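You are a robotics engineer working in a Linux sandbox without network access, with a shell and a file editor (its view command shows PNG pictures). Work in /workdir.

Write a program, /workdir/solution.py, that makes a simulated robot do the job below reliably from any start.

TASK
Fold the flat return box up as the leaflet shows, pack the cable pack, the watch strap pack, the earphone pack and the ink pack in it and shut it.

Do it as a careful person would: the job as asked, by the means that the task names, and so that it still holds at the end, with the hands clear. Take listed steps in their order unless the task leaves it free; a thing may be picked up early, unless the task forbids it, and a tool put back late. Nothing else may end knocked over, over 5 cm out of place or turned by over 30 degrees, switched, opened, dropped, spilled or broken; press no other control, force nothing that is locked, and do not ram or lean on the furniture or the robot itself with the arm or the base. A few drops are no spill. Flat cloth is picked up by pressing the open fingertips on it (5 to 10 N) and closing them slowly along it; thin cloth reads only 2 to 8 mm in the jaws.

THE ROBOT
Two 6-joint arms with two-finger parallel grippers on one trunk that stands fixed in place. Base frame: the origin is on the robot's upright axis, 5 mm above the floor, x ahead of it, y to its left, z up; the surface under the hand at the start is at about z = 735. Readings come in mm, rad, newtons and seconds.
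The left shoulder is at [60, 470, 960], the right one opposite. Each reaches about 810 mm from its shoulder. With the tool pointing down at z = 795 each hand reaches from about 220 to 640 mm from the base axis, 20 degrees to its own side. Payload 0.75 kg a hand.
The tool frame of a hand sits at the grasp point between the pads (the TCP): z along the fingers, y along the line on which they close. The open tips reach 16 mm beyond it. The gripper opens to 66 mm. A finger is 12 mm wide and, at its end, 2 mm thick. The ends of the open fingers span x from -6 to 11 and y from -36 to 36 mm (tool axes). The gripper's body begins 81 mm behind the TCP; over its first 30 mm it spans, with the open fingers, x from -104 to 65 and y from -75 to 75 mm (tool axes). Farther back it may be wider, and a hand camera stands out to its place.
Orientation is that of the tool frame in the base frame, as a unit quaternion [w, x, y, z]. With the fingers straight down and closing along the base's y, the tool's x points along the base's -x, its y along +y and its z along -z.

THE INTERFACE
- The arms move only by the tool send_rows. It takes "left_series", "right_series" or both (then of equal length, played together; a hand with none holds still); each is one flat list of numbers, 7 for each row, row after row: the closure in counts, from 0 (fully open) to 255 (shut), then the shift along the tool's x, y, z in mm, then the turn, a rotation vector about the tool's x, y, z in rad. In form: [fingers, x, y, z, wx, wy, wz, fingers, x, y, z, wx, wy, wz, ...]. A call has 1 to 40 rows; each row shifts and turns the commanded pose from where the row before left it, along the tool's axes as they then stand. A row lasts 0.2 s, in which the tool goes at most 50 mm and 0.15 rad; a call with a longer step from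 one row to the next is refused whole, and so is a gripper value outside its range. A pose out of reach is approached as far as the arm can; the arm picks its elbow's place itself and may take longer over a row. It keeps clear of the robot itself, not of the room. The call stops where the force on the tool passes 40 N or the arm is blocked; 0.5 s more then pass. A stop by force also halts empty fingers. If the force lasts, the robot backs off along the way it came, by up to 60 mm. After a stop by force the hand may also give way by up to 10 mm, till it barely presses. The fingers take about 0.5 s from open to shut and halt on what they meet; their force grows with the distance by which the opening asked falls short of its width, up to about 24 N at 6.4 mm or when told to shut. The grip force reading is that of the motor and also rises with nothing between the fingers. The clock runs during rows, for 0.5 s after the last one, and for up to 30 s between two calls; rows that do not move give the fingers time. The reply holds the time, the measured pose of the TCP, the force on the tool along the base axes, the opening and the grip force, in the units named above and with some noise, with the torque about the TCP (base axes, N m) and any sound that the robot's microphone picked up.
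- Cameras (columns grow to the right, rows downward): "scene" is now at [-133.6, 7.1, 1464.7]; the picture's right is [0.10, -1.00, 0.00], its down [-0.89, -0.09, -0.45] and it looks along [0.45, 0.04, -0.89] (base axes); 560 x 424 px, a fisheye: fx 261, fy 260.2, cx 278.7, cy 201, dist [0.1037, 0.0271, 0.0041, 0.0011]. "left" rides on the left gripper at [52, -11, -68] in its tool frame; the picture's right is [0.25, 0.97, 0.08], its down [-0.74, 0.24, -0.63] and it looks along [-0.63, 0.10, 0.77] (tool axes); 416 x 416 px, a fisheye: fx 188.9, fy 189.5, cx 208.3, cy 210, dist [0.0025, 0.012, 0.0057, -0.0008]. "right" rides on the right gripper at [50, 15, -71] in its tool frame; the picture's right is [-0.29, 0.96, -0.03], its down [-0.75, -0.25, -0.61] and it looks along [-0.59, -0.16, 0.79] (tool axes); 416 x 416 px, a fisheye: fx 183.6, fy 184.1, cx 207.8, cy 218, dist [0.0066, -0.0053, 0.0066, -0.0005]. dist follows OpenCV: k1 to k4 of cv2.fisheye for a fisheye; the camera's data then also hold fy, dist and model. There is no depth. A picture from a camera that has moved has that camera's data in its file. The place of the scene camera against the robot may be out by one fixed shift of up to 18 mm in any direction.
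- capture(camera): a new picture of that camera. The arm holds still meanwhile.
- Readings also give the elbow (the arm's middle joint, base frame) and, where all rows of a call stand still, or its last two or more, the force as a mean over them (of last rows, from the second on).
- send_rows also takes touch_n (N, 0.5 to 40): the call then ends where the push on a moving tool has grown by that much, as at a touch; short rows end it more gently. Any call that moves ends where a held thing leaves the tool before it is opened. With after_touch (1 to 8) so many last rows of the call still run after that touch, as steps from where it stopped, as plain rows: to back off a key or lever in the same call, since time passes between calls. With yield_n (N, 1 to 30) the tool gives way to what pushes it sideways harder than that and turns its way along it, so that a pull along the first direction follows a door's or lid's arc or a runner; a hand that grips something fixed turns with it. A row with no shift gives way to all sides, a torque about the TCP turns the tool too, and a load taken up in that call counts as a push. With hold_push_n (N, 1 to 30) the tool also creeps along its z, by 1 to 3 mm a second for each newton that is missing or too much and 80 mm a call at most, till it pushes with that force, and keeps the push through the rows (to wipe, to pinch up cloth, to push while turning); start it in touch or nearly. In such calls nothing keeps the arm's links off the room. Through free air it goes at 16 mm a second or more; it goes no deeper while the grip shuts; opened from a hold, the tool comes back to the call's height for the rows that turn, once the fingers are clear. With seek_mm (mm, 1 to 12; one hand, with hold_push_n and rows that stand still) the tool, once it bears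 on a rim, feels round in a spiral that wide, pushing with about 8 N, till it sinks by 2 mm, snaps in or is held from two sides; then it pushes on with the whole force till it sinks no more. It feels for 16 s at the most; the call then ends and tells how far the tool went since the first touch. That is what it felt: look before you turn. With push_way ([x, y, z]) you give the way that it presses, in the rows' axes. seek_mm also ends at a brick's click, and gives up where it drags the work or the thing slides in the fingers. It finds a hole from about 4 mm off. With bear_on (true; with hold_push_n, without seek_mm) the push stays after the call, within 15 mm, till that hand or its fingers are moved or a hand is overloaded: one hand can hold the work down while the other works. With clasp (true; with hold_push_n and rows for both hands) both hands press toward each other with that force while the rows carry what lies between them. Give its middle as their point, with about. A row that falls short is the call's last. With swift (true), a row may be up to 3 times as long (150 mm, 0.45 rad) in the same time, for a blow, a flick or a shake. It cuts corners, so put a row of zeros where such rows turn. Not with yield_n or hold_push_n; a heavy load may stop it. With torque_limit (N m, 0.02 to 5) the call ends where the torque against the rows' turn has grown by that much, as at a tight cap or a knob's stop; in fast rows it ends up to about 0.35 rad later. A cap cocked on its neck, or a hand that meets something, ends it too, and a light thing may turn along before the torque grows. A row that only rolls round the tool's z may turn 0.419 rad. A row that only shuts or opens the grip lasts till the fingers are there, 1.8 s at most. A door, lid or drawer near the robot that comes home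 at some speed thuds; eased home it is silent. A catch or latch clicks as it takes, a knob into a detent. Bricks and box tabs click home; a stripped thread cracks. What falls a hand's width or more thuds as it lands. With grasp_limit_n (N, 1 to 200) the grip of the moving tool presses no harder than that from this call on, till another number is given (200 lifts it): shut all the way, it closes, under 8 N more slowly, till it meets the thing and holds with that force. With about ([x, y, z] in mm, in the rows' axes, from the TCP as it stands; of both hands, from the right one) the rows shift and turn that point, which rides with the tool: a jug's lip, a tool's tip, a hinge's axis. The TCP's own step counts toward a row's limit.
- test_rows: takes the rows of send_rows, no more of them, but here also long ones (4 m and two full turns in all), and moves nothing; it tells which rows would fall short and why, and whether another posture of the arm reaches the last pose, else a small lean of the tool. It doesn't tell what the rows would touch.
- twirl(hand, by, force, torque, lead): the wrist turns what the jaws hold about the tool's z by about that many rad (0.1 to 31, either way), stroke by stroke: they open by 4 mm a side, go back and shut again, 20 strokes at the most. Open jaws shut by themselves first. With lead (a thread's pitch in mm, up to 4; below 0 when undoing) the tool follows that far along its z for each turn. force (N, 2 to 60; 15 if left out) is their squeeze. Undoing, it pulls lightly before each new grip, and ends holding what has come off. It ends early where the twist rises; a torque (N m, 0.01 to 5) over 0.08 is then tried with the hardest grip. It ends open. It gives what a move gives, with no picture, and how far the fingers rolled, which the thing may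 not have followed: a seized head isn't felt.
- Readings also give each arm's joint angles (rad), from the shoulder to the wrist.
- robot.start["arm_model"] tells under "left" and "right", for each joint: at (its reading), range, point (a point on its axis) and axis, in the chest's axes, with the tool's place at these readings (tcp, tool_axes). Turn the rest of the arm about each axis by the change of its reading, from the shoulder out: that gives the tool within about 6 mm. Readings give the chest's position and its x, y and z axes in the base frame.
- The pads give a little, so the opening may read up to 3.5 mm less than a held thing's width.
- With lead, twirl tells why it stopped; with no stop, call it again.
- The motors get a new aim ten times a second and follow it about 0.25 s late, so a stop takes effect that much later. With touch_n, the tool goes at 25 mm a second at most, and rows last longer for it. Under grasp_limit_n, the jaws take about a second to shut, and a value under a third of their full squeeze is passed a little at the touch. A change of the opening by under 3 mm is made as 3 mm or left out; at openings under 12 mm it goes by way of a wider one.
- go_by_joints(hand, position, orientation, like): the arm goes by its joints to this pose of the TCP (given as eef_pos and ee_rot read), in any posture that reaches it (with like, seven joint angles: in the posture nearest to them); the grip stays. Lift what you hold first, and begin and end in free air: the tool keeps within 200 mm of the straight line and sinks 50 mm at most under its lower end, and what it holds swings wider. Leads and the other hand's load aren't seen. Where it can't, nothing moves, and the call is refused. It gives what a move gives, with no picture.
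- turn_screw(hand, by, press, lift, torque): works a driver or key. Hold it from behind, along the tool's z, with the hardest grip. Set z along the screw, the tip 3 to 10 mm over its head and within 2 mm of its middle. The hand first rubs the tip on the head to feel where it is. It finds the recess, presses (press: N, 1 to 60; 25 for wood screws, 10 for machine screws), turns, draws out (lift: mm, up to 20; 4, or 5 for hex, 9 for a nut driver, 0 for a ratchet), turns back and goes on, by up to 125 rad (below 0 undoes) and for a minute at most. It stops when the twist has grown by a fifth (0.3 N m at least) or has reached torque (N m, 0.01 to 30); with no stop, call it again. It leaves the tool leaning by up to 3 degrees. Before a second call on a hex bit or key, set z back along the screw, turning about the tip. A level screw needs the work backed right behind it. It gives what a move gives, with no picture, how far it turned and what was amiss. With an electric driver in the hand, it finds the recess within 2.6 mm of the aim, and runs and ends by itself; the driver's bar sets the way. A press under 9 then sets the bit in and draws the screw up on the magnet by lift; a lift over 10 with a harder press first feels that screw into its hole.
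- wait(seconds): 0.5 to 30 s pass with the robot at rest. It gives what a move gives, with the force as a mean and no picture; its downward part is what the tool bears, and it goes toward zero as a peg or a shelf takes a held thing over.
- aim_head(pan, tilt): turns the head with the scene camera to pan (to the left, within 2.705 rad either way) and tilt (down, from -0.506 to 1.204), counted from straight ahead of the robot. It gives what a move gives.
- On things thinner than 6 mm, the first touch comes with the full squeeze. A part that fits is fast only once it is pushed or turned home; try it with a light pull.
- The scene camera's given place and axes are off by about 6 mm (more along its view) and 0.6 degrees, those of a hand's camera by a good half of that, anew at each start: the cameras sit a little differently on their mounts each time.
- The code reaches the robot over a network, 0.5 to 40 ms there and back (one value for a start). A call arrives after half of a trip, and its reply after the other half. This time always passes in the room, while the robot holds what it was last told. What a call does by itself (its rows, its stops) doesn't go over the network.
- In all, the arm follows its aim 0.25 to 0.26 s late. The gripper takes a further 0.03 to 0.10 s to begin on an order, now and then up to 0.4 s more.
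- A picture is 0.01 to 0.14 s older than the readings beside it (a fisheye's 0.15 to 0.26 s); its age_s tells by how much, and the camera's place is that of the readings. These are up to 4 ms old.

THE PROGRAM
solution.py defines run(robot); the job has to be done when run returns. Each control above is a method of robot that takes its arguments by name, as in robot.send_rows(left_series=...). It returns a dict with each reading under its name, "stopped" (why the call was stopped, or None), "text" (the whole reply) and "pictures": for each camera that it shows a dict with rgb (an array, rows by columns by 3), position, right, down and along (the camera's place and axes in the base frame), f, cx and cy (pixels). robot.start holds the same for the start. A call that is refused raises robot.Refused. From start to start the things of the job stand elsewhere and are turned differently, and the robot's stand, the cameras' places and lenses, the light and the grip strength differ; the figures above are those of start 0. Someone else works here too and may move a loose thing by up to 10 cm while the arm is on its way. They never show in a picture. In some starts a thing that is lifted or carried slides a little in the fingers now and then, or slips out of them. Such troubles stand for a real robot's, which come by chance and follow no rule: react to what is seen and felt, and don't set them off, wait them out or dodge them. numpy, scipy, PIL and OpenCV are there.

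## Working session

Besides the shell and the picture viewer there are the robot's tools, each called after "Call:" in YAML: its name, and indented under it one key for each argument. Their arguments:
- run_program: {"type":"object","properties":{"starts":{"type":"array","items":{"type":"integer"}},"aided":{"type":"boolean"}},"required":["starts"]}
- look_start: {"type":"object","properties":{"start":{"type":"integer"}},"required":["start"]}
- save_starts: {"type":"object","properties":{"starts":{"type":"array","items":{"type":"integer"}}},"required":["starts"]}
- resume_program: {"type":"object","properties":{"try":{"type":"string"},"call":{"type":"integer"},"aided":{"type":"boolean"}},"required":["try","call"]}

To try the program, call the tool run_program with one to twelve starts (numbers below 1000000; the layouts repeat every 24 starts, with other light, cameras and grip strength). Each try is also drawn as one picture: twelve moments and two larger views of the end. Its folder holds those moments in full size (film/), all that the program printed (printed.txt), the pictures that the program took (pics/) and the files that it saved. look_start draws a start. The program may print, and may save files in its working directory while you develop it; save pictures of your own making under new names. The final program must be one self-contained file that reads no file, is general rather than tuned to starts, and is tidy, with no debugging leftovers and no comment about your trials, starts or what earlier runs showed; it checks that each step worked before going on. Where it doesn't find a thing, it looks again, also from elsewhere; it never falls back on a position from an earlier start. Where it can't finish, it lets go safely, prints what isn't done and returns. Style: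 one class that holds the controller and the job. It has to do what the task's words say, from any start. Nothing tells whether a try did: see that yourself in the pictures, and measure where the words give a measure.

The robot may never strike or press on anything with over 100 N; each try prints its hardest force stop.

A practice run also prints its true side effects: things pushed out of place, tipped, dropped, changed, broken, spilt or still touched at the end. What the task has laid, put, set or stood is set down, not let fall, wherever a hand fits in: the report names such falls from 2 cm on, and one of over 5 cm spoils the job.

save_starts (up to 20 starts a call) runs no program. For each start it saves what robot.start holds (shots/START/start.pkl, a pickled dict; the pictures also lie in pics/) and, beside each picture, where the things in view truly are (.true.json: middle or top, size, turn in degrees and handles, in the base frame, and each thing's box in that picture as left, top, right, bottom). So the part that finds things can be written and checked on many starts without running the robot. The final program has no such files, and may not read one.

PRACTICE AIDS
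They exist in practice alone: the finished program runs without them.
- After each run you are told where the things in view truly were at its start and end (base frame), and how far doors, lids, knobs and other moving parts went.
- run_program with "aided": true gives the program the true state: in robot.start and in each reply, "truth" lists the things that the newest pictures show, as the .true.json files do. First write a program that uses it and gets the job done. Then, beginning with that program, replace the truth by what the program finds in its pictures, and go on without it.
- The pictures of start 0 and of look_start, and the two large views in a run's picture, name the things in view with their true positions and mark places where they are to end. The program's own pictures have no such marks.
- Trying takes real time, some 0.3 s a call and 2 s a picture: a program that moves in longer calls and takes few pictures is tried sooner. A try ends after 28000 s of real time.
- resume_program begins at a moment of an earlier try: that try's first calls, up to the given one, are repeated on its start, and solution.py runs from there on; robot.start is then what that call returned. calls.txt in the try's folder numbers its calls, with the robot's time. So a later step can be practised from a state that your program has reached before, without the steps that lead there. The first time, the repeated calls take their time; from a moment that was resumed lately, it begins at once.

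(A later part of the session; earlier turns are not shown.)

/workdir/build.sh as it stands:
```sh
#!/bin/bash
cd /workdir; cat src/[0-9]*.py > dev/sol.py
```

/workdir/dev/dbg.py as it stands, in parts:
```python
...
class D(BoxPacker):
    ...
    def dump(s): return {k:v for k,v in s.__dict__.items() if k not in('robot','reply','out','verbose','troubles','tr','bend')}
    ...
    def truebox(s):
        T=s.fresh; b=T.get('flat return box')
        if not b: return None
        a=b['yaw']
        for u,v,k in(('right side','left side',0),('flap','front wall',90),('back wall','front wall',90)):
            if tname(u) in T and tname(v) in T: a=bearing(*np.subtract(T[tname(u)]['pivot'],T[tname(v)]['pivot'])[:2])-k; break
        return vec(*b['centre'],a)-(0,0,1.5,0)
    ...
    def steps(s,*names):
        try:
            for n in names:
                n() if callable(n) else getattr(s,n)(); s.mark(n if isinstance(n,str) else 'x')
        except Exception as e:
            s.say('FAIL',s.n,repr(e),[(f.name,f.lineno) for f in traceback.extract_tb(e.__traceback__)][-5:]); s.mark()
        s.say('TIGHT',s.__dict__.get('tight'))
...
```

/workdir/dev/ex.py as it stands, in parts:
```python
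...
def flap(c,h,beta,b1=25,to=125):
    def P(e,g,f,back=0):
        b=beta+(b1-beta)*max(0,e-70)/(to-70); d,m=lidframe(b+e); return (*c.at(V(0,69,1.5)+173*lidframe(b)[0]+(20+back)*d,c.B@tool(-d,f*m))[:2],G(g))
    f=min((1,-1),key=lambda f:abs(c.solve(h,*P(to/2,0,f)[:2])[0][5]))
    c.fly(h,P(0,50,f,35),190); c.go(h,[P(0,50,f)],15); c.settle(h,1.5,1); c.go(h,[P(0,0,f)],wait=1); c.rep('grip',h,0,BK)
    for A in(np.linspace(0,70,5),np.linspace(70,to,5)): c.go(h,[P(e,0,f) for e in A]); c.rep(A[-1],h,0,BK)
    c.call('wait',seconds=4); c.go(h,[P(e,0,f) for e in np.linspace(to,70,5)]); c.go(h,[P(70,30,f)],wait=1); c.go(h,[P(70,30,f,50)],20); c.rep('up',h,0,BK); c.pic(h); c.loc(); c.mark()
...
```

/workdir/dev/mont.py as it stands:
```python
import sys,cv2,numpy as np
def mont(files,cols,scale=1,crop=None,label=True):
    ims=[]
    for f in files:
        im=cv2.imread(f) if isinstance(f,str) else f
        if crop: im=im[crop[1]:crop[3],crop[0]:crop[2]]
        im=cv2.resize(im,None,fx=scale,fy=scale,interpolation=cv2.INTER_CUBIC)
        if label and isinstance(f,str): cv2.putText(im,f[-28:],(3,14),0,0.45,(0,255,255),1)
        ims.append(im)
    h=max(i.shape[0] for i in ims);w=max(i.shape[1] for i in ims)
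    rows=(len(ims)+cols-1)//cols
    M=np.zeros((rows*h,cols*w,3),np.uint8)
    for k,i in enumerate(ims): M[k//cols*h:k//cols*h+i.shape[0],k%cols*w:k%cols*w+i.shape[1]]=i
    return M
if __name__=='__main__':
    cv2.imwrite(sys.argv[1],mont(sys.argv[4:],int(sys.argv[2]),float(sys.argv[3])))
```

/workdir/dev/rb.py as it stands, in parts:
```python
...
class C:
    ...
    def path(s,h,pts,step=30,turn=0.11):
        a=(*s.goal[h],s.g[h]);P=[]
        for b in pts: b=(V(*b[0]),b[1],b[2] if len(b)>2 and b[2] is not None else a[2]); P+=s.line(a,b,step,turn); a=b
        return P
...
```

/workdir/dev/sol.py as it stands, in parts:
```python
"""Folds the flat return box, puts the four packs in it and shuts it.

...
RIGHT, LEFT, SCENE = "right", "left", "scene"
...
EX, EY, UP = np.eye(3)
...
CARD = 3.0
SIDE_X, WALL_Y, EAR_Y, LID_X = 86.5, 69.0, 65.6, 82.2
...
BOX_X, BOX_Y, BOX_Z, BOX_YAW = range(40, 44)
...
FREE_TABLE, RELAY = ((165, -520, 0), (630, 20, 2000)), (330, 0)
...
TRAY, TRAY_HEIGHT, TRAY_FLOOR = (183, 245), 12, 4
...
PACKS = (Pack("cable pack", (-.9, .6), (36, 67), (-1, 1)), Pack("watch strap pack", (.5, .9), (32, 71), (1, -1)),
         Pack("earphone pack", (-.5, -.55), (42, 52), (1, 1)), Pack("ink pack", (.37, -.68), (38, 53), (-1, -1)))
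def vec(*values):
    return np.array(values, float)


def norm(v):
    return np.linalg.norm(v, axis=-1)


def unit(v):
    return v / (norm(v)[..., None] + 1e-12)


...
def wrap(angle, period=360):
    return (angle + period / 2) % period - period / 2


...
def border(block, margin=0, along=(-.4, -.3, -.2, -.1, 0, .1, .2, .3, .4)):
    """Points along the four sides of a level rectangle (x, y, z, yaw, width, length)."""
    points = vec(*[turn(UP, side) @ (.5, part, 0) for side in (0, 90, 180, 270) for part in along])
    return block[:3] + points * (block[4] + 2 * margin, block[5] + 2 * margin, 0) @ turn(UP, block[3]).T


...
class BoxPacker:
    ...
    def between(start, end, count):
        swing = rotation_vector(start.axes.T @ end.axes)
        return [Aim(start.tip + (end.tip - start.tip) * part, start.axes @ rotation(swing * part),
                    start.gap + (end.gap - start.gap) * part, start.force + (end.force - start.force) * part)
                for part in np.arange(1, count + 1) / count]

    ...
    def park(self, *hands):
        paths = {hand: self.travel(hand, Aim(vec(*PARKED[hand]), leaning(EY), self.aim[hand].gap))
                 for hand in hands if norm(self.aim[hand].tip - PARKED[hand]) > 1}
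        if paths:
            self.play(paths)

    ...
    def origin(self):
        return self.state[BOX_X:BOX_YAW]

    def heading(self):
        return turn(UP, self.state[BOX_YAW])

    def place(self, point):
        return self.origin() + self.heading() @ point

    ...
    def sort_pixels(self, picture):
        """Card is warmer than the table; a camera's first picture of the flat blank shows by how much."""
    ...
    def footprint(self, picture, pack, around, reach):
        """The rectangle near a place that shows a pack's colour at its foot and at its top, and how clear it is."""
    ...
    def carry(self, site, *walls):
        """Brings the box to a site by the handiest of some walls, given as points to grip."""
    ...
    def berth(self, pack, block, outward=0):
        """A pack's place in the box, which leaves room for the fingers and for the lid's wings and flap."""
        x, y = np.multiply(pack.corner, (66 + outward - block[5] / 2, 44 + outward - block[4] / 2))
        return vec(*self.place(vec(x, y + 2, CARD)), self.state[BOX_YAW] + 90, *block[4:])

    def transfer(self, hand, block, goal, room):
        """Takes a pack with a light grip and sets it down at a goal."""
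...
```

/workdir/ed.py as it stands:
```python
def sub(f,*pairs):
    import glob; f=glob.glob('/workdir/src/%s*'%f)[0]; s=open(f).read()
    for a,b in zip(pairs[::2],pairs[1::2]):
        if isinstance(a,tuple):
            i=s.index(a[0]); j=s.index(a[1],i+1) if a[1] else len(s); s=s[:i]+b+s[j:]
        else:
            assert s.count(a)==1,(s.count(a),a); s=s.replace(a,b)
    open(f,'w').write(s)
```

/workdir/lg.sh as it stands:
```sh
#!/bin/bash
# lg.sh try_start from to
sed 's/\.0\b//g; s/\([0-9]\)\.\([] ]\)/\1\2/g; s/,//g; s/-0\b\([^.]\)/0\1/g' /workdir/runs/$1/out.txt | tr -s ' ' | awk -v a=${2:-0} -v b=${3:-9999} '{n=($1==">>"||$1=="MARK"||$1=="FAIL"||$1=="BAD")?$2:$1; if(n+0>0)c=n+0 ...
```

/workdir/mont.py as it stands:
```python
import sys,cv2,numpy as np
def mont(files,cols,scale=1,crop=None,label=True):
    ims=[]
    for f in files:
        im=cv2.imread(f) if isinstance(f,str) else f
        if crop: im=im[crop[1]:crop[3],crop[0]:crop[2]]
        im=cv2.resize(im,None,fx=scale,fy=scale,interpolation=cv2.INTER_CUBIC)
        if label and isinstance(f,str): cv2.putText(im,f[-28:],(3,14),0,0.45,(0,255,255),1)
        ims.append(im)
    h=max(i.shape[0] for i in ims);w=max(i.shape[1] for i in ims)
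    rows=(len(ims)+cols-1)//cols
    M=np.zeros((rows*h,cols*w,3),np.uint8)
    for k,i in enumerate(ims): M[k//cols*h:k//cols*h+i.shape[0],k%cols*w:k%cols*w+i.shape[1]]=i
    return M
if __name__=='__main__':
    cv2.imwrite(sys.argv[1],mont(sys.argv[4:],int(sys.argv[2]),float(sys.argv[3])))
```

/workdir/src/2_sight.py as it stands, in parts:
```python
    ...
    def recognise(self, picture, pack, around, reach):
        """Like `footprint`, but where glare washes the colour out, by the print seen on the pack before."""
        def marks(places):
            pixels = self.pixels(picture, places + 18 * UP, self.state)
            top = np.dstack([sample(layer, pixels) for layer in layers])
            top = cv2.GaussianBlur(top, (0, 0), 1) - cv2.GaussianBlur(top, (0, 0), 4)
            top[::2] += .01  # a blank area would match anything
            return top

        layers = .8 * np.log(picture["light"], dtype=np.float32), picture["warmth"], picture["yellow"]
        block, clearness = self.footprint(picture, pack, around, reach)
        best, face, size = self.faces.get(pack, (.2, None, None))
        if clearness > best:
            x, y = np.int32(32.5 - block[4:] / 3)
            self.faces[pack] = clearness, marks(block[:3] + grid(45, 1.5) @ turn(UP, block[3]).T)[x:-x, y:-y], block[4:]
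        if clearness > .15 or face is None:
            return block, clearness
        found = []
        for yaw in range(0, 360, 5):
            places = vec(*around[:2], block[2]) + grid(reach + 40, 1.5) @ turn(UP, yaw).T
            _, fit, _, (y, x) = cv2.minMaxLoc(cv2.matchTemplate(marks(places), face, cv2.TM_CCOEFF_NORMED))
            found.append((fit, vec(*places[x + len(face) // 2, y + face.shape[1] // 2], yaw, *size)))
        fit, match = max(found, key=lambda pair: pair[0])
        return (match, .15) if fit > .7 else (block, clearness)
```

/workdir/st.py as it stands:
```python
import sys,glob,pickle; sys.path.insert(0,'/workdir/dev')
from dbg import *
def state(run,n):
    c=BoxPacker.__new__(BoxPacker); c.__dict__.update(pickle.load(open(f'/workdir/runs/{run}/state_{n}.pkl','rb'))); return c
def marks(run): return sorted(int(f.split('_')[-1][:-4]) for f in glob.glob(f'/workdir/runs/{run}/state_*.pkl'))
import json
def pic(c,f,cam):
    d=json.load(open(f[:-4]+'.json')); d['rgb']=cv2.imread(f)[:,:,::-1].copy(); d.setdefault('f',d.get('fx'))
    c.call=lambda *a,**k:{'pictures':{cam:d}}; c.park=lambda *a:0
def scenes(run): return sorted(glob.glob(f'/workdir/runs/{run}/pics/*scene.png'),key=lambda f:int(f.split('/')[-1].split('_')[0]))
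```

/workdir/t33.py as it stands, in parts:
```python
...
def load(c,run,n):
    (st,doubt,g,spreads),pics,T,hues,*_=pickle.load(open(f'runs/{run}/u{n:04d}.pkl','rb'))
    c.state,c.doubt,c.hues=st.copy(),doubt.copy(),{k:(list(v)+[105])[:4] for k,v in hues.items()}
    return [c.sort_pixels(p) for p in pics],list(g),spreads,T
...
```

View /workdir/v/a.png

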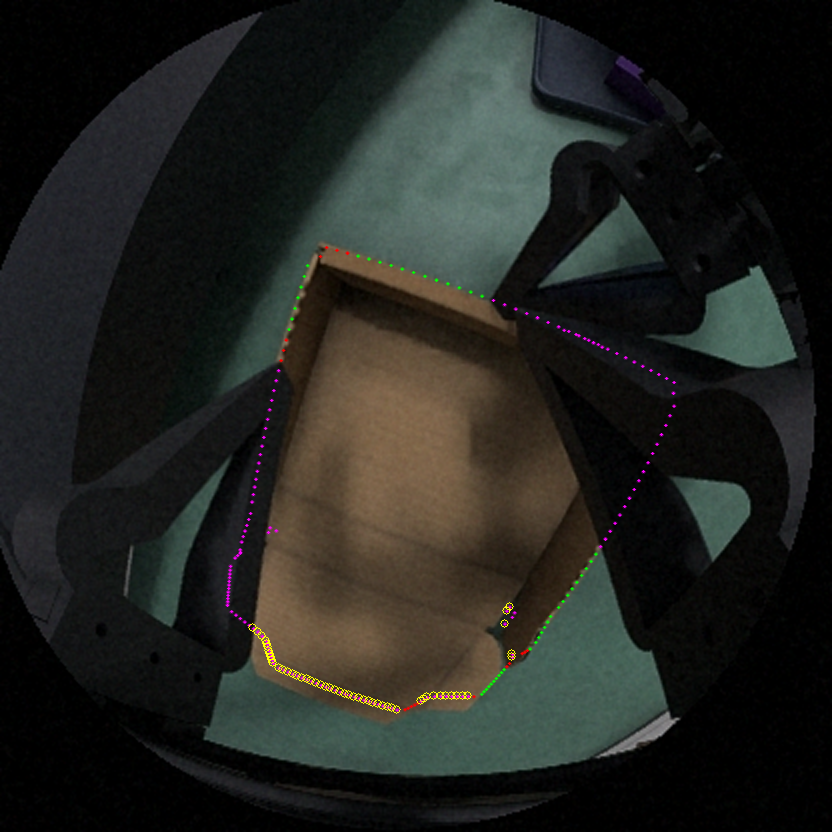

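```bash
cd /workdir && cat > pv.py <<'EOF'
import sys,pickle,cv2,os
from mont import mont
run=sys.argv[1]; ims=[]
for n in sys.argv[3:]:
    n=int(n); k=f'runs/{run}/k{n:04d}.pkl'
    if os.path.exists(k):
        e=pickle.load(open(k,'rb'))[0][0]; p=e[0]; T=e[4]
    else:
        e=pickle.load(open(f'runs/{run}/u{n:04d}.pkl','rb')); p=e[1][0]; T=e[2]
    im=p['rgb'][:,:,::-1].copy(); im=cv2.resize(im,(416,416*im.shape[0]//im.shape[1])); cv2.putText(im,str(n),(3,14),0,.5,(0,255,255),1); ims.append(im)
    print(n,[(k[:5],v['centre'],v['yaw']) for k,v in T.items() if k.endswith('pack') and v['centre'][1]<60 or k=='flat return box'])
cv2.imwrite('v/a.png',mont(ims,int(sys.argv[2])))
EOF
PYTHONPATH=dev python pv.py 154_start163 3 394 396 403 411 413 417
```

```text
Traceback (most recent call last):
  File "/workdir/pv.py", line 1, in <module>
    import sys,pickle,cv2,os
ModuleNotFoundError: No module named 'cv2'
```

View /workdir/v/a.png

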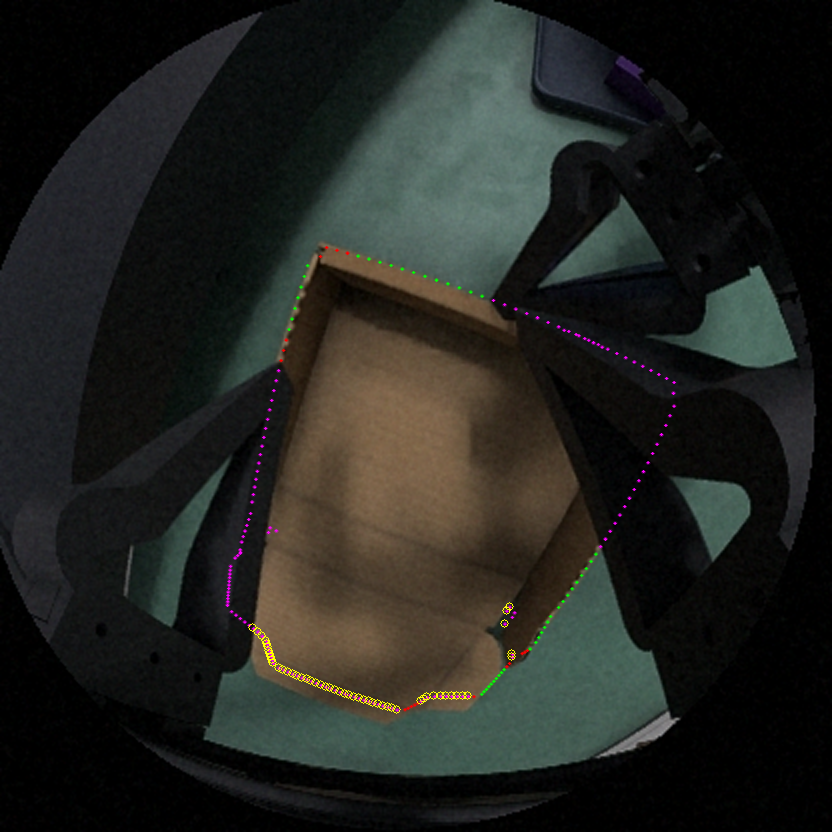

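```bash
cd /workdir && sed -i '1s/.*/import sys,pickle,cv2,os; sys.path.insert(0,"dev")/' pv.py && python pv.py 154_start163 3 394 396 403 411 413 417; grep -n "hold_front_wall\|stop = vec" dev/sol.py
```

```text
394 [('flat ', [315.0, -146.0, 747.0], -173.0), ('cable', [354.0, -54.0, 765.0], -81.0)]
396 [('flat ', [315.0, -146.0, 747.0], -173.0), ('cable', [354.0, -54.0, 765.0], -81.0)]
403 [('flat ', [315.0, -146.0, 747.0], -173.0), ('cable', [354.0, -54.0, 765.0], -81.0)]
411 [('flat ', [328.0, -217.0, 747.0], -173.0), ('cable', [354.0, -52.0, 765.0], -83.0)]
413 [('flat ', [328.0, -217.0, 747.0], -173.0), ('cable', [354.0, -52.0, 765.0], -83.0)]
417 [('flat ', [328.0, -217.0, 747.0], -173.0), ('cable', [354.0, -52.0, 765.0], -83.0)]
1458:        stop = vec(0, -72, 38)
```

View /workdir/v/a.png

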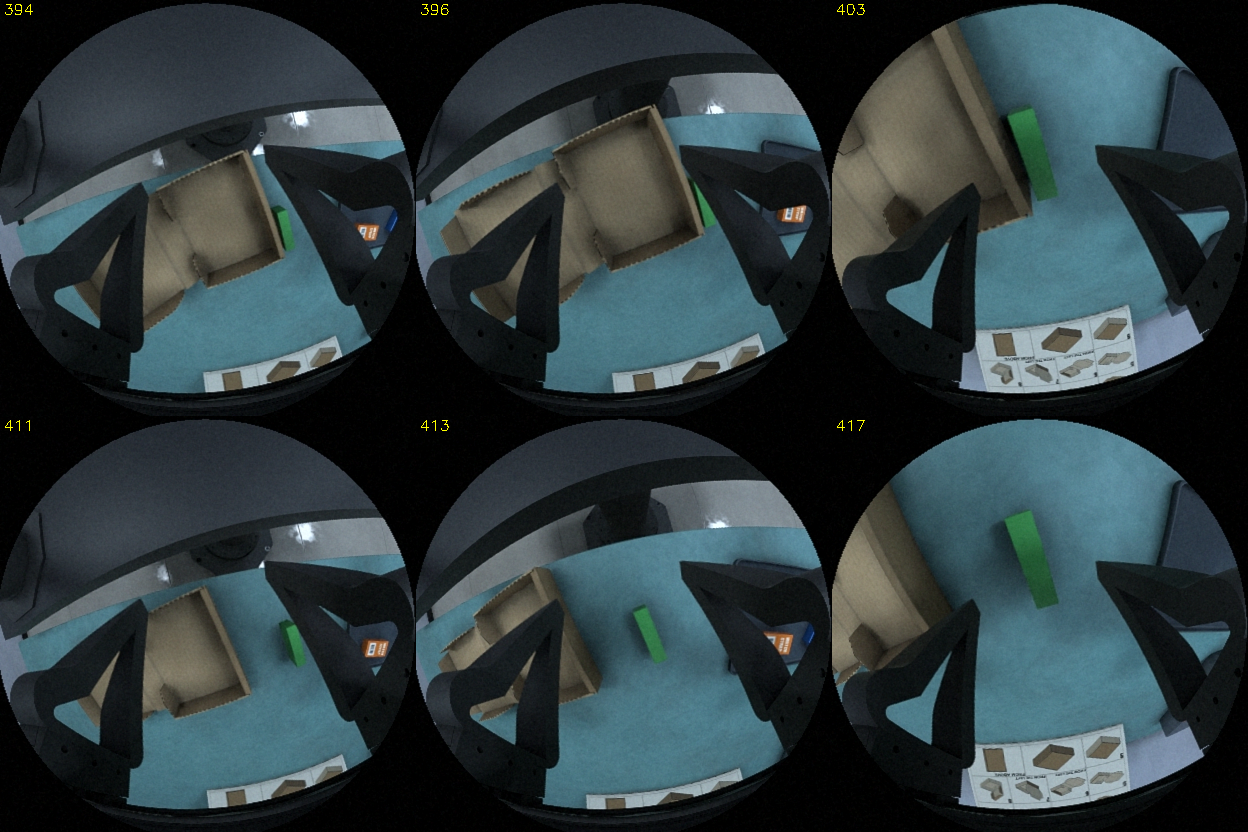

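```bash
cd /workdir && ls runs/154_start163/k05*.pkl runs/154_start163/k049*.pkl | xargs -n1 basename | tr '\n' ' '; echo; grep -h -B1 "pack: it slipped" runs/1[2-5]*/out.txt | grep -o "row [0-9]* ([a-z]*" | sort | uniq -c; grep -l "MARK.*pack_all" runs/1[2-5]*/out.txt | wc -l; grep -h "pack: " runs/1[3-5]*/out.txt | sort | uniq -c; python pv.py 154_start163 3 $(ls runs/154_start163/k0*.pkl | sed 's/.*k0//; s/.pkl//' | awk '$1>492' | head -9) >/dev/null
```

```text
k0497.pkl k0499.pkl k0503.pkl k0511.pkl k0513.pkl k0516.pkl k0520.pkl k0522.pkl k0526.pkl k0529.pkl k0532.pkl k0534.pkl k0538.pkl k0541.pkl k0543.pkl k0545.pkl k0548.pkl k0551.pkl k0554.pkl k0556.pkl 
      1 row 10 (right
      1 row 11 (left
      1 row 13 (right
      1 row 16 (right
      3 row 6 (left
      2 row 7 (right
      1 row 8 (left
      1 row 8 (right
      1 row 9 (left
49
      1 cable pack: a finger is blocked
      1 cable pack: it isn't in the fingers
      2 cable pack: it slipped from the fingers
      7 earphone pack: a finger is blocked
      1 earphone pack: it isn't in the fingers
      1 earphone pack: it slipped from the fingers
      2 ink pack: a finger is blocked
      4 ink pack: it slipped from the fingers
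      5 watch strap pack: it slipped from the fingers
```

View /workdir/v/a.png

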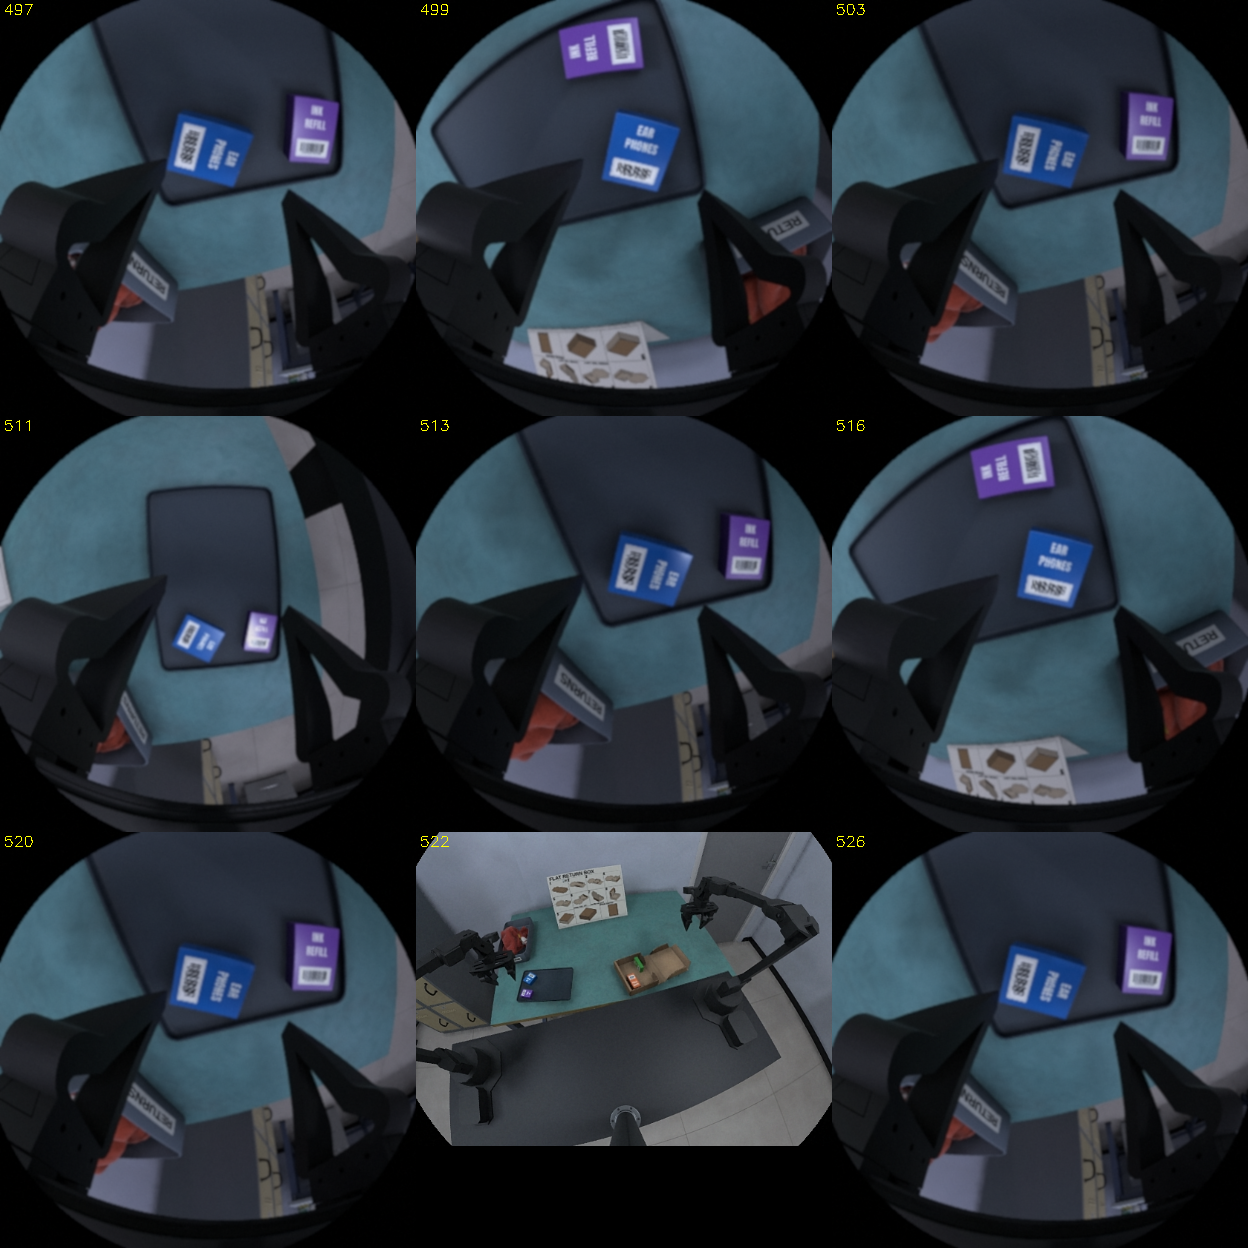

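```bash
cd /workdir && grep -l "k0\|k\*" t*.py | tr '\n' ' '; cat t32.py | head -40; sed -n '/def capture/,/def /p;/def develop/,/def /p' src/2_sight.py; sed -n 1,60p src/2_sight.py
```

```text
t14.py t15.py t32.py from st import *
run=sys.argv[1]; a,b=int(sys.argv[2]),int(sys.argv[3]); c=state(run,max(m for m in marks(run) if m<=a)); c.hues={k:(list(v)+[105])[:4] for k,v in c.hues.items()}
for f in sorted(glob.glob(f'runs/{run}/k0*.pkl')):
    n=int(f[-8:-4])
    if not a<=n<=b: continue
    p,st,name,cam,T,(around,reach)=pickle.load(open(f,'rb'))[0][0]; c.state=st
    pack=[k for k in PACKS if k.name==name][0]; bl,q=c.footprint(c.sort_pixels(p),pack,around,reach); t=T.get(name); B=T.get('flat return box')
    loc=lambda v:((vec(*v[:2],0)-c.origin())@c.heading())[:2].round()
    print(n,cam[0],'est',loc(bl),round(wrap(bl[3]-st[43],180)),bl[4:].round(),'q%.2f'%q,'true',t and (loc(t['centre']+c.off[:3]),round(t['centre'][2]-st[42]),t['size']),'box',B and loc(B['centre']+c.off[:3]))
    def capture(self, camera):
        """A picture, with its pixels sorted into card, table and neither."""
        picture = dict(self.call("capture", camera=camera)["pictures"][camera], camera=camera)
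        left, _, right = np.linalg.svd(np.c_[picture["right"], picture["down"], picture["along"]])
        picture["mount"] = np.array(picture["position"]), left @ right
        if camera != SCENE:
            picture["joints"] = self.joints(camera)
            tip, axes = self.chain(camera, picture["joints"])[:2]
            picture["mount"] = axes.T @ (picture["position"] - tip), axes.T @ left @ right
        return self.sort_pixels(picture)

    def sort_pixels(self, picture):
    # ---------------------------------------------------------------- the box in the pictures

    def trace_outlines(self):
        """Points along each panel's edges, their outward normals, and a map of the flat blank."""
        points, normals, owners, inner = [], [], [], []
        self.flat = np.zeros((len(NAMES), 1200, 600), np.uint8)
        for index, panel in enumerate(PANELS.values()):
            cv2.fillPoly(self.flat[index], [np.int32(np.round((panel.outline + (150, 300)) * 2))], 1)
            for a, b in zip(panel.outline, np.roll(panel.outline, -1, 0)):
                count = int(norm(b - a) / 5) + 1
                points += [vec(*(a + (b - a) * k / count), 0) for k in range(count)]
                normals += [unit(vec(b[1] - a[1], a[0] - b[0], 0))] * count
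                owners += [index] * count
                inner += [k > 0 for k in range(count)]
        self.edge, self.outward, self.owner, self.mid_edge = map(np.array, (points, normals, owners, inner))
        self.moved_by = np.eye(len(NAMES), dtype=bool)
        for index, name in enumerate(NAMES[1:], 1):
            self.moved_by[index] |= self.moved_by[NAMES.index(PANELS[name].parent)]

    @staticmethod
    def frames(state):
        """For each panel, the turn and shift that take it from the flat blank to where it is."""
        turns, shifts = [turn(UP, state[BOX_YAW])], [state[BOX_X:BOX_YAW]]
        for name, slot in FOLD.items():
            parent, hinge, out, _ = PANELS[name]
            fold, index = turn(vec(out[1], -out[0], 0), state[slot]), NAMES.index(parent)
            turns.append(turns[index] @ fold)
            shifts.append(shifts[index] + turns[index] @ (hinge - fold @ hinge))
        return np.array(turns), np.array(shifts)

    def outline(self, state, offset):
        turns, shifts = self.frames(state)
        return np.einsum("nij,nj->ni", turns[self.owner], self.edge + offset) + shifts[self.owner]

    def box_height(self):
        return self.outline(self.state, CARD * UP)[:, 2].max() - self.state[BOX_Z]

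    def capture(self, camera):
        """A picture, with its pixels sorted into card, table and neither."""
        picture = dict(self.call("capture", camera=camera)["pictures"][camera], camera=camera)
        left, _, right = np.linalg.svd(np.c_[picture["right"], picture["down"], picture["along"]])
        picture["mount"] = np.array(picture["position"]), left @ right
        if camera != SCENE:
            picture["joints"] = self.joints(camera)
            tip, axes = self.chain(camera, picture["joints"])[:2]
            picture["mount"] = axes.T @ (picture["position"] - tip), axes.T @ left @ right
        return self.sort_pixels(picture)

    def sort_pixels(self, picture):
        """Card is warmer than the table; a camera's first picture of the flat blank shows by how much."""
        red, green, blue = cv2.split(cv2.GaussianBlur(picture["rgb"].astype(np.float32), (0, 0), .7) + 3)
        warmth, yellow = np.log(red / green), np.log(green / blue)
        if picture["camera"] not in self.hues:
            pixels = self.pixels(picture, self.origin() + grid(220, 8), self.state)
            warm, gold, light = (sample(image, pixels) for image in (warmth, yellow, green))
            lit = light > .6 * np.percentile(light, 90)
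            card = warm > np.percentile(warm[lit], (8, 92)) @ (.2, .8)
            table = warm < np.percentile(warm[lit], (8, 92)) @ (.7, .3)
            self.hues[picture["camera"]] = [np.median(values) for values in
                                            (warm[lit & table], warm[lit & card], gold[lit & card], light[lit & table])]
```

```bash
cd /workdir && cat st.py; cat > t38.py <<'EOF'
from st import *
import multiprocessing as mp
cv2.setNumThreads(1)
def one(run):
    out=[]
    ms=marks(run)
    if not ms: return out
    c=state(run,max(ms))
    for f in sorted(glob.glob(f'runs/{run}/k0*.pkl')):
        n=int(f[-8:-4])
        p,st,name,cam,T,(around,reach)=pickle.load(open(f,'rb'))[0][0]; c.state=st; t=T.get(name)
        if not t or reach!=110: continue
        pack=[k for k in PACKS if k.name==name][0]; b,q=c.footprint(c.sort_pixels(p),pack,around,reach)
        out.append((run,n,name,cam,q,b[:2]-t['centre'][:2]-c.off[:2],wrap(b[3]-t['yaw']-90*(t['size'][0]>t['size'][1]),180),b[4:],t['size'],t['centre'][2]+c.off[2]-st[42]))
    return out
if __name__=='__main__':
    runs=[d[5:] for a in sys.argv[1:] for d in sorted(glob.glob(f'runs/{a}*'))]
    with mp.Pool(2) as P: R=sum(P.map(one,runs),[])
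    pickle.dump(R,open('rk.pkl','wb'))
    for k in PACKS:
        r=[x for x in R if x[2]==k.name]; good=[x for x in r if abs(x[6])<20 and norm(x[5])<12]
        S=np.array([x[7] for x in good]); TS=np.array([sorted(x[8][:2])+[x[8][2]] for x in good])
        print(k.name,len(r),len(good),'size',S.mean(0).round(1),S.std(0).round(1),'true',TS.min(0),TS.mean(0).round(1),TS.max(0),'err',(S-TS[:,:2]).mean(0).round(1),(S-TS[:,:2]).std(0).round(1),'q',np.percentile([x[4] for x in good],(1,10,50)).round(2))
        for x in r:
            if not(abs(x[6])<20 and norm(x[5])<12): print('   ',x[0],x[1],x[3][0],'q%.2f'%x[4],x[5].round(),round(x[6]),x[7].round(),x[8],round(x[9]))
EOF
time python t38.py 145 147 154 | cut -c1-170
```

```text
import sys,glob,pickle; sys.path.insert(0,'/workdir/dev')
from dbg import *
def state(run,n):
    c=BoxPacker.__new__(BoxPacker); c.__dict__.update(pickle.load(open(f'/workdir/runs/{run}/state_{n}.pkl','rb'))); return c
def marks(run): return sorted(int(f.split('_')[-1][:-4]) for f in glob.glob(f'/workdir/runs/{run}/state_*.pkl'))
import json
def pic(c,f,cam):
    d=json.load(open(f[:-4]+'.json')); d['rgb']=cv2.imread(f)[:,:,::-1].copy(); d.setdefault('f',d.get('fx'))
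    c.call=lambda *a,**k:{'pictures':{cam:d}}; c.park=lambda *a:0
def scenes(run): return sorted(glob.glob(f'/workdir/runs/{run}/pics/*scene.png'),key=lambda f:int(f.split('/')[-1].split('_')[0]))
cable pack 103 103 size [34.7 63.7] [4.1 3.6] true [33. 61. 17.] [36.1 66.2 17.6] [39. 71. 19.] err [-1.4 -2.5] [4.1 1.9] q [0.2 0.2 0.4]
watch strap pack 101 95 size [31.1 67.9] [2.9 3.8] true [30. 65. 16.] [31.9 69.8 16.8] [34. 75. 18.] err [-0.8 -1.9] [2.8 2.1] q [0.1 0.2 0.4]
    145_start108 457 r q0.12 [-20.  18.] 78 [26. 68.] [31.0, 67.0, 16.0] 11
    145_start147 450 r q0.11 [-19.  12.] 81 [26. 65.] [31.0, 69.0, 16.0] 10
    147_start102 451 r q0.32 [-23.  -0.] 0 [18. 68.] [34.0, 75.0, 17.0] 20
    147_start103 428 r q0.13 [-17.  13.] 80 [24. 65.] [30.0, 66.0, 18.0] 12
    147_start116 434 r q0.15 [-14.  18.] 79 [29. 68.] [30.0, 65.0, 16.0] 12
    154_start166 433 r q0.17 [-24.  15.] 89 [28. 69.] [31.0, 67.0, 17.0] 11
earphone pack 124 118 size [43.4 50.5] [2.6 3.6] true [39. 46. 18.] [42.4 50.5 19.4] [45. 54. 21.] err [1.  0.1] [1.3 2.3] q [0.4 0.5 0.7]
    154_start163 499 l q0.38 [-3.  7.] -89 [40. 48.] [45.0, 54.0, 21.0] 14
    154_start163 503 l q0.26 [-2.  8.] -90 [40. 50.] [45.0, 54.0, 21.0] 14
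    154_start163 516 l q0.37 [-3.  8.] -89 [39. 48.] [45.0, 54.0, 21.0] 14
    154_start163 529 l q0.37 [-1.  7.] -90 [40. 48.] [45.0, 54.0, 21.0] 14
    154_start163 541 l q0.39 [-2.  8.] -89 [40. 48.] [45.0, 54.0, 21.0] 14
    154_start163 551 l q0.37 [-1.  7.] -90 [40. 49.] [45.0, 54.0, 21.0] 14
ink pack 92 92 size [38.2 50.7] [2.3 3.3] true [35. 48. 18.] [37.6 51.5 19. ] [41. 56. 21.] err [ 0.5 -0.7] [1.3 2.1] q [0.3 0.4 0.6]
real	1m14.828s
user	2m21.839s
sys	0m1.223s
```

```bash
cd /workdir && cat > t39.py <<'EOF'
from st import *
from mont import mont
ims=[]
fr=sol.find_rectangle
def spy(level,places,size,margin):
    b,d=fr(level,places,size,margin); im=cv2.cvtColor(np.uint8(255*level.clip(0,1)),cv2.COLOR_GRAY2BGR); im=cv2.resize(im,None,fx=3,fy=3,interpolation=cv2.INTER_NEAREST)
    cv2.polylines(im,[np.int32(((border(b,0,(-.5,))-places[0,0])[:,1::-1]/1.5+.5)*3)],True,(0,0,255)); m=len(im)//2; ims.append(im[m-150:m+150,m-150:m+150]); print(b.round(),d.round(2)); return b,d
sol.find_rectangle=spy
np.set_printoptions(precision=2)
for a in sys.argv[1:]:
    run,n=a.split('@'); c=state(run,max(marks(run)))
    p,st,name,cam,T,(around,reach)=pickle.load(open(f'runs/{run}/k{int(n):04d}.pkl','rb'))[0][0]; c.state=st
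    c.footprint(c.sort_pixels(p),[k for k in PACKS if k.name==name][0],around,reach)
cv2.imwrite('v/a.png',mont(ims,4))
EOF
python t39.py 154_start163@497 154_start163@499 154_start163@503 154_start163@403 154_start166@433 147_start116@434 147_start102@451 154_start166@441
```

```text
[451. 262. 747.  46.  49.  56.] [0.75 0.8  0.51 0.78]
[446. 268. 747. 136.  40.  48.] [0.73 0.82 0.02 0.75]
[447. 269. 747. 136.  40.  50.] [0.8  0.51 0.02 0.77]
[352. -59. 747.  94.  19.  64.] [0.45 0.51 0.46 0.04]
[ 263. -121.  734.    9.   28.   69.] [0.04 0.31 0.32 0.64]
[ 266. -120.  732.  179.   29.   68.] [0.22 0.41 0.07 0.23]
[ 259. -126.  746.   96.   18.   68.] [0.59 0.7  0.59 0.05]
[ 284. -137.  734.  101.   30.   65.] [0.45 0.68 0.32 0.  ]
```

View /workdir/v/a.png

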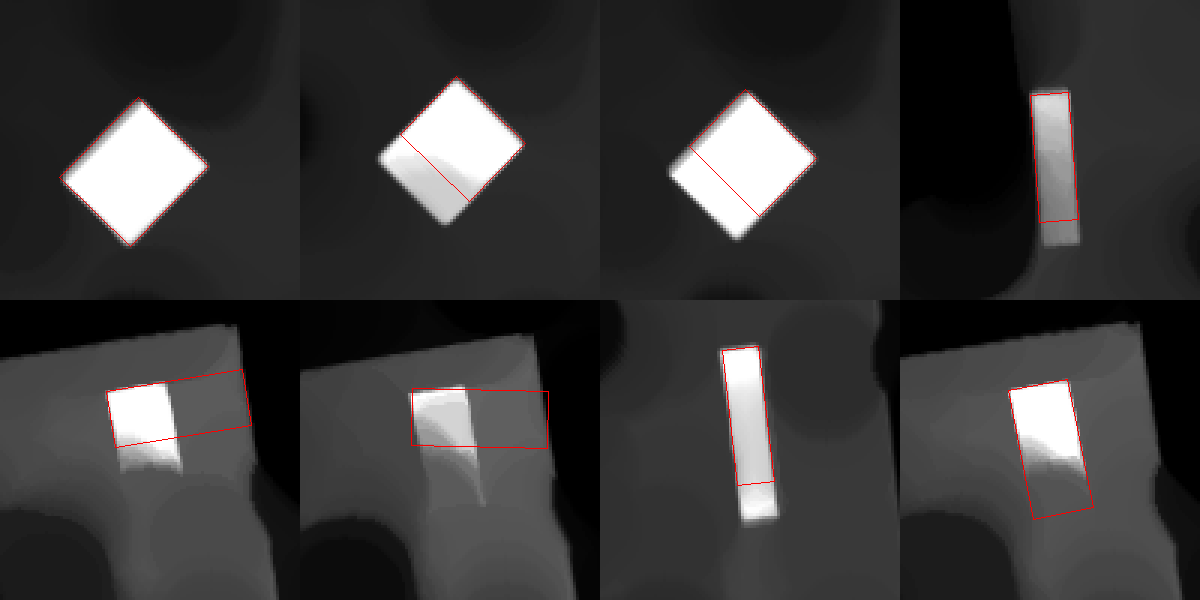

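```bash
cd /workdir && cat > /tmp/e.py <<'EOF'
import sys; sys.path.insert(0,'/workdir')
from ed import sub
sub(0,'''    for yaw in range(0, 180, 5):
        block, kernel = vec(*places[half, half], yaw, *size), np.zeros((2 * half + 1, 2 * half + 1))
''','''    for yaw, larger in product(range(0, 180, 5), (-.25, 1.25)):
        block = vec(*places[half, half], yaw, *np.add(size, larger * margin))
        kernel = np.zeros((2 * half + 1, 2 * half + 1))
''','[fit.argmax()], yaw, *size)))','[fit.argmax()], *block[3:])))',
'half = int((norm(size) / 2 + 2 * margin) / step)','half = int((norm(size) / 2 + 2.5 * margin) / step)',
'from contextlib import suppress\n','from contextlib import suppress\nfrom itertools import product\n')
EOF
python /tmp/e.py; ./build.sh; time python t38.py 145 147 154 | cut -c1-170; grep -H "pack: a finger\|pack: it isn" runs/1[45]*/out.txt | cut -c6-80
```

```text
cable pack 103 103 size [34.6 63.5] [4.3 3.7] true [33. 61. 17.] [36.1 66.2 17.6] [39. 71. 19.] err [-1.6 -2.7] [4.4 2.3] q [0.2 0.2 0.4]
watch strap pack 101 95 size [31.1 67.6] [2.9 3.9] true [30. 65. 16.] [31.9 69.8 16.8] [34. 75. 18.] err [-0.8 -2.2] [2.8 2.8] q [0.1 0.2 0.4]
    145_start108 457 r q0.16 [-23.  16.] 87 [25. 68.] [31.0, 67.0, 16.0] 11
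    145_start147 450 r q0.10 [-18.  13.] 75 [24. 66.] [31.0, 69.0, 16.0] 10
    147_start102 451 r q0.32 [-24.  -1.] 0 [18. 65.] [34.0, 75.0, 17.0] 20
    147_start103 428 r q0.12 [-17.  13.] 73 [19. 66.] [30.0, 66.0, 18.0] 12
    147_start116 434 r q0.17 [-17.  17.] 87 [28. 65.] [30.0, 65.0, 16.0] 12
    154_start166 433 r q0.18 [-23.  15.] 88 [30. 68.] [31.0, 67.0, 17.0] 11
earphone pack 124 124 size [43.7 50.9] [2.8 3.8] true [39. 46. 18.] [42.6 50.6 19.5] [45. 54. 21.] err [1.1 0.3] [1.4 2.4] q [0.4 0.5 0.7]
ink pack 92 92 size [38.2 50.6] [2.3 3.3] true [35. 48. 18.] [37.6 51.5 19. ] [41. 56. 21.] err [ 0.6 -0.8] [1.3 2.1] q [0.3 0.4 0.6]
140_start55/out.txt:ink pack: a finger is blocked
140_start55/out.txt:ink pack: a finger is blocked
145_start123/out.txt:earphone pack: a finger is blocked
147_start100/out.txt:earphone pack: a finger is blocked
147_start101/out.txt:earphone pack: a finger is blocked
147_start101/out.txt:earphone pack: a finger is blocked
147_start103/out.txt:earphone pack: a finger is blocked
147_start104/out.txt:cable pack: it isn't in the fingers
154_start163/out.txt:cable pack: a finger is blocked
154_start163/out.txt:earphone pack: a finger is blocked
154_start166/out.txt:earphone pack: a finger is blocked
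real	1m33.699s
user	3m1.413s
sys	0m1.157s
```

```bash
cd /workdir && sed -i 's/if clearness > .15 or face is None/if clearness > .2 or face is None/' src/2_sight.py && ./build.sh; for r in 154_start166 147_start100 147_start101 147_start103 145_start123; do a=$(grep -E "^[0-9]+ [0-9]+s watch" runs/$r/out.txt | cut -d' ' -f1); b=$(grep -E "^[0-9]+ [0-9]+s earph" runs/$r/out.txt | cut -d' ' -f1); echo $r; python t32.py $r $a $b | grep ' r ' | sed 's/array//g; s/\.0\b//g; s/\([0-9]\)\.\([], ]\)/\1\2/g; s/[(),]//g' | tr -s ' '; ./lg.sh $r $a $b | grep -A1 blocked | cut -c1-100; done
```

```text
154_start166
441 r est [ 35 -25] -89 [30 62] q0.18 true [ 30 -26] 10 [31 67 17] box [-1 -2]
463 r est [ -37 -151] 81 [43 50] q0.58 true [ -38 -150] 8 [43 51 18] box [-1 -1]
478 r est [36 21] 90 [43 49] q0.68 true [36 22] 11 [43 51 18] box [-1 -1]
488 r est [37 24] -90 [43 49] q0.78 true [36 23] 11 [43 51 18] box [-2 -0]
490 r est [37 24] -90 [43 49] q0.71 true [36 23] 11 [43 51 18] box [-2 -0]
503 r est [43 26] -90 [43 49] q0.74 true [42 26] 11 [43 51 18] box [-1 0]
earphone pack: a finger is blocked
486 1040s [ 323 -151 -171] e -2 -1 0 191/0 wt=85(78) iw=95(100) rbe=89(84)
147_start100
437 r est [ 32 -28] -89 [32 69] q0.26 true [ 32 -28] 11 [32 70 18] box [-0 -1]
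466 r est [ -35 -144] 83 [45 54] q0.59 true [ -35 -144] 9 [45 54 20] box [-0 -1]
480 r est [35 21] -90 [46 52] q0.66 true [38 22] 12 [45 54 20] box [-0 -1]
490 r est [37 22] 90 [46 52] q0.54 true [37 22] 12 [45 54 20] box [-1 1]
494 r est [37 22] -90 [45 51] q0.69 true [37 22] 12 [45 54 20] box [-1 1]
earphone pack: a finger is blocked
488 989s [ 319 -144 -171] e -1 0 0 136/0 wt=84(78) iw=95(101) rbe=92(87) lbe=92(85)
147_start101
443 r est [ 35 -25] -89 [33 66] q0.21 true [ 31 -25] 10 [34 75 17] box [-0 -1]
467 r est [ -29 -144] 81 [44 53] q0.69 true [ -31 -144] 8 [44 53 19] box [-0 -0]
480 r est [37 22] -90 [45 49] q0.66 true [36 23] 11 [44 53 19] box [-0 -0]
489 r est [35 22] 90 [44 50] q0.70 true [36 22] 11 [44 53 19] box [-2 -1]
493 r est [33 22] -90 [45 51] q0.67 true [36 22] 11 [44 53 19] box [-2 -1]
503 r est [37 24] -90 [43 49] q0.68 true [35 24] 11 [44 53 19] box [-2 0]
506 r est [35 24] -90 [44 49] q0.68 true [35 24] 11 [44 53 19] box [-2 0]
520 r est [42 26] 89 [43 49] q0.71 true [42 26] 11 [44 53 19] box [-2 1]
earphone pack: a finger is blocked
487 1036s [ 319 -147 -172] e -2 -1 0 126/0 rbe=89(84) rw=92(101)
earphone pack: a finger is blocked
501 1053s [ 320 -142 -172] e -2 0 0 126/0 rbe=89(84) rw=92(101)
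147_start103
428 r est [ 45 -43] -17 [19 66] q0.12 true [ 31 -28] 10 [30 66 18] box [ 0 -2]
455 r est [ -30 -136] 80 [43 49] q0.64 true [ -29 -137] 8 [41 48 20] box [-0 -1]
469 r est [37 26] 90 [42 47] q0.67 true [41 26] 11 [41 48 20] box [-0 -1]
479 r est [40 27] 90 [40 46] q0.67 true [39 25] 11 [41 48 20] box [-2 -0]
481 r est [37 27] 90 [41 46] q0.70 true [39 25] 11 [41 48 20] box [-2 -0]
495 r est [47 27] -88 [41 47] q0.78 true [47 25] 11 [41 48 20] box [-1 3]
earphone pack: a finger is blocked
477 995s [ 317 -144 -170] e -2 -1 0 119/0 wt=84(77) iw=95(102)
145_start123
457 r est [ 34 -27] -90 [32 67] q0.27 true [ 32 -26] 9 [31 69 16] box [ 1 -12]
485 r est [ -23 -133] 84 [44 53] q0.59 true [ -24 -134] 9 [43 51 20] box [-0 -1]
499 r est [37 22] -89 [43 49] q0.52 true [37 21] 12 [43 51 20] box [-0 -2]
509 r est [36 22] -89 [43 49] q0.72 true [35 22] 12 [43 51 20] box [-3 0]
512 r est [33 22] -88 [43 49] q0.50 true [35 22] 12 [43 51 20] box [-3 0]
525 r est [45 24] 90 [43 49] q0.84 true [44 23] 12 [43 51 20] box [-3 0]
earphone pack: a finger is blocked
507 1054s [ 314 -134 -173] e -3 0 0 130/0 wt=85(78) iw=95(101) rbe=89(85)
```

```bash
cd /workdir && cat > /tmp/e.py <<'EOF'
import sys; sys.path.insert(0,'/workdir')
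from ed import sub
sub(4,('    def berth(self','    def transfer('),'''    def berth(self, pack, block):
        """A pack's place in the box, which leaves room for the fingers and for the lid's wings and flap."""
        x, y = np.multiply(pack.corner, (66 - block[5] / 2, 44 - block[4] / 2))
        return vec(*self.place(vec(x, y + 2, CARD)), self.state[BOX_YAW] + 90, *block[4:])

    def lies_well(self, pack, block, leeway):
        """Whether a pack is near enough to its berth; the first two have to leave room for the others."""
        miss = block - self.berth(pack, block)
        outward = (miss[:3] @ self.heading())[:2] * pack.corner
        inward = -outward.min() - (3.5 if pack in PACKS[:2] else 11)
        return max(inward, outward.max() - 8.5, abs(wrap(miss[3], 180)) / 2 - 4) < leeway

    def make_way(self, block):
        """Draws the box away from a pack that has fallen so close beside it that no finger fits between."""
        point = (block[:3] - self.origin()) @ self.heading() * (1, 1, 0)
        away = point.clip((-SIDE_X, -WALL_Y, 0), (SIDE_X, np.inf, 0)) - point
        if 0 < norm(away) < block[4] / 2 + 30:
            wall = max(vec((87, 0, 25), (-87, 0, 25)), key=lambda wall: norm(wall - point))
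            self.carry((*self.place(40 * unit(away))[:2], self.state[BOX_YAW]), wall)
            return True
        return False

''',
'''            goal = self.berth(pack, block)
            miss = block - self.berth(pack, block, 2.5)
            if np.abs(miss[:3] @ self.heading())[:2].max() < 6 + attempt / 2 and abs(wrap(miss[3], 180)) < 8 + attempt:
                return block
            if hand == LEFT:
                goal = vec(*RELAY, block[2] - TRAY_FLOOR, 90, *block[4:])
''','''            if self.lies_well(pack, block, attempt / 2):
                return block
            if hand == RIGHT and self.make_way(block):
                continue
            goal = self.berth(pack, block) if hand == RIGHT else vec(*RELAY, block[2] - TRAY_FLOOR, 90, *block[4:])
''')
EOF
python /tmp/e.py; ./build.sh; cat > solution.py <<'EOF'
import sys; sys.path.insert(0,'/workdir/dev')
from dbg import *
def run(robot):
    c=D(robot,('154_start170',493)); c.verbose=['tuck_lid']; c.watch=['back wall','lid','flap','left wing','right wing']; c.side=-EY
    tr=c.tr; c.tr=lambda w:tr(w)+' '+str((((c.truebox()+c.off)[:3]-c.origin())@c.heading()).round() if c.truebox() is not None else '')
    c.steps(lambda:c.park(LEFT),'survey','tuck_lid')
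EOF
```

```text
(no output)
```

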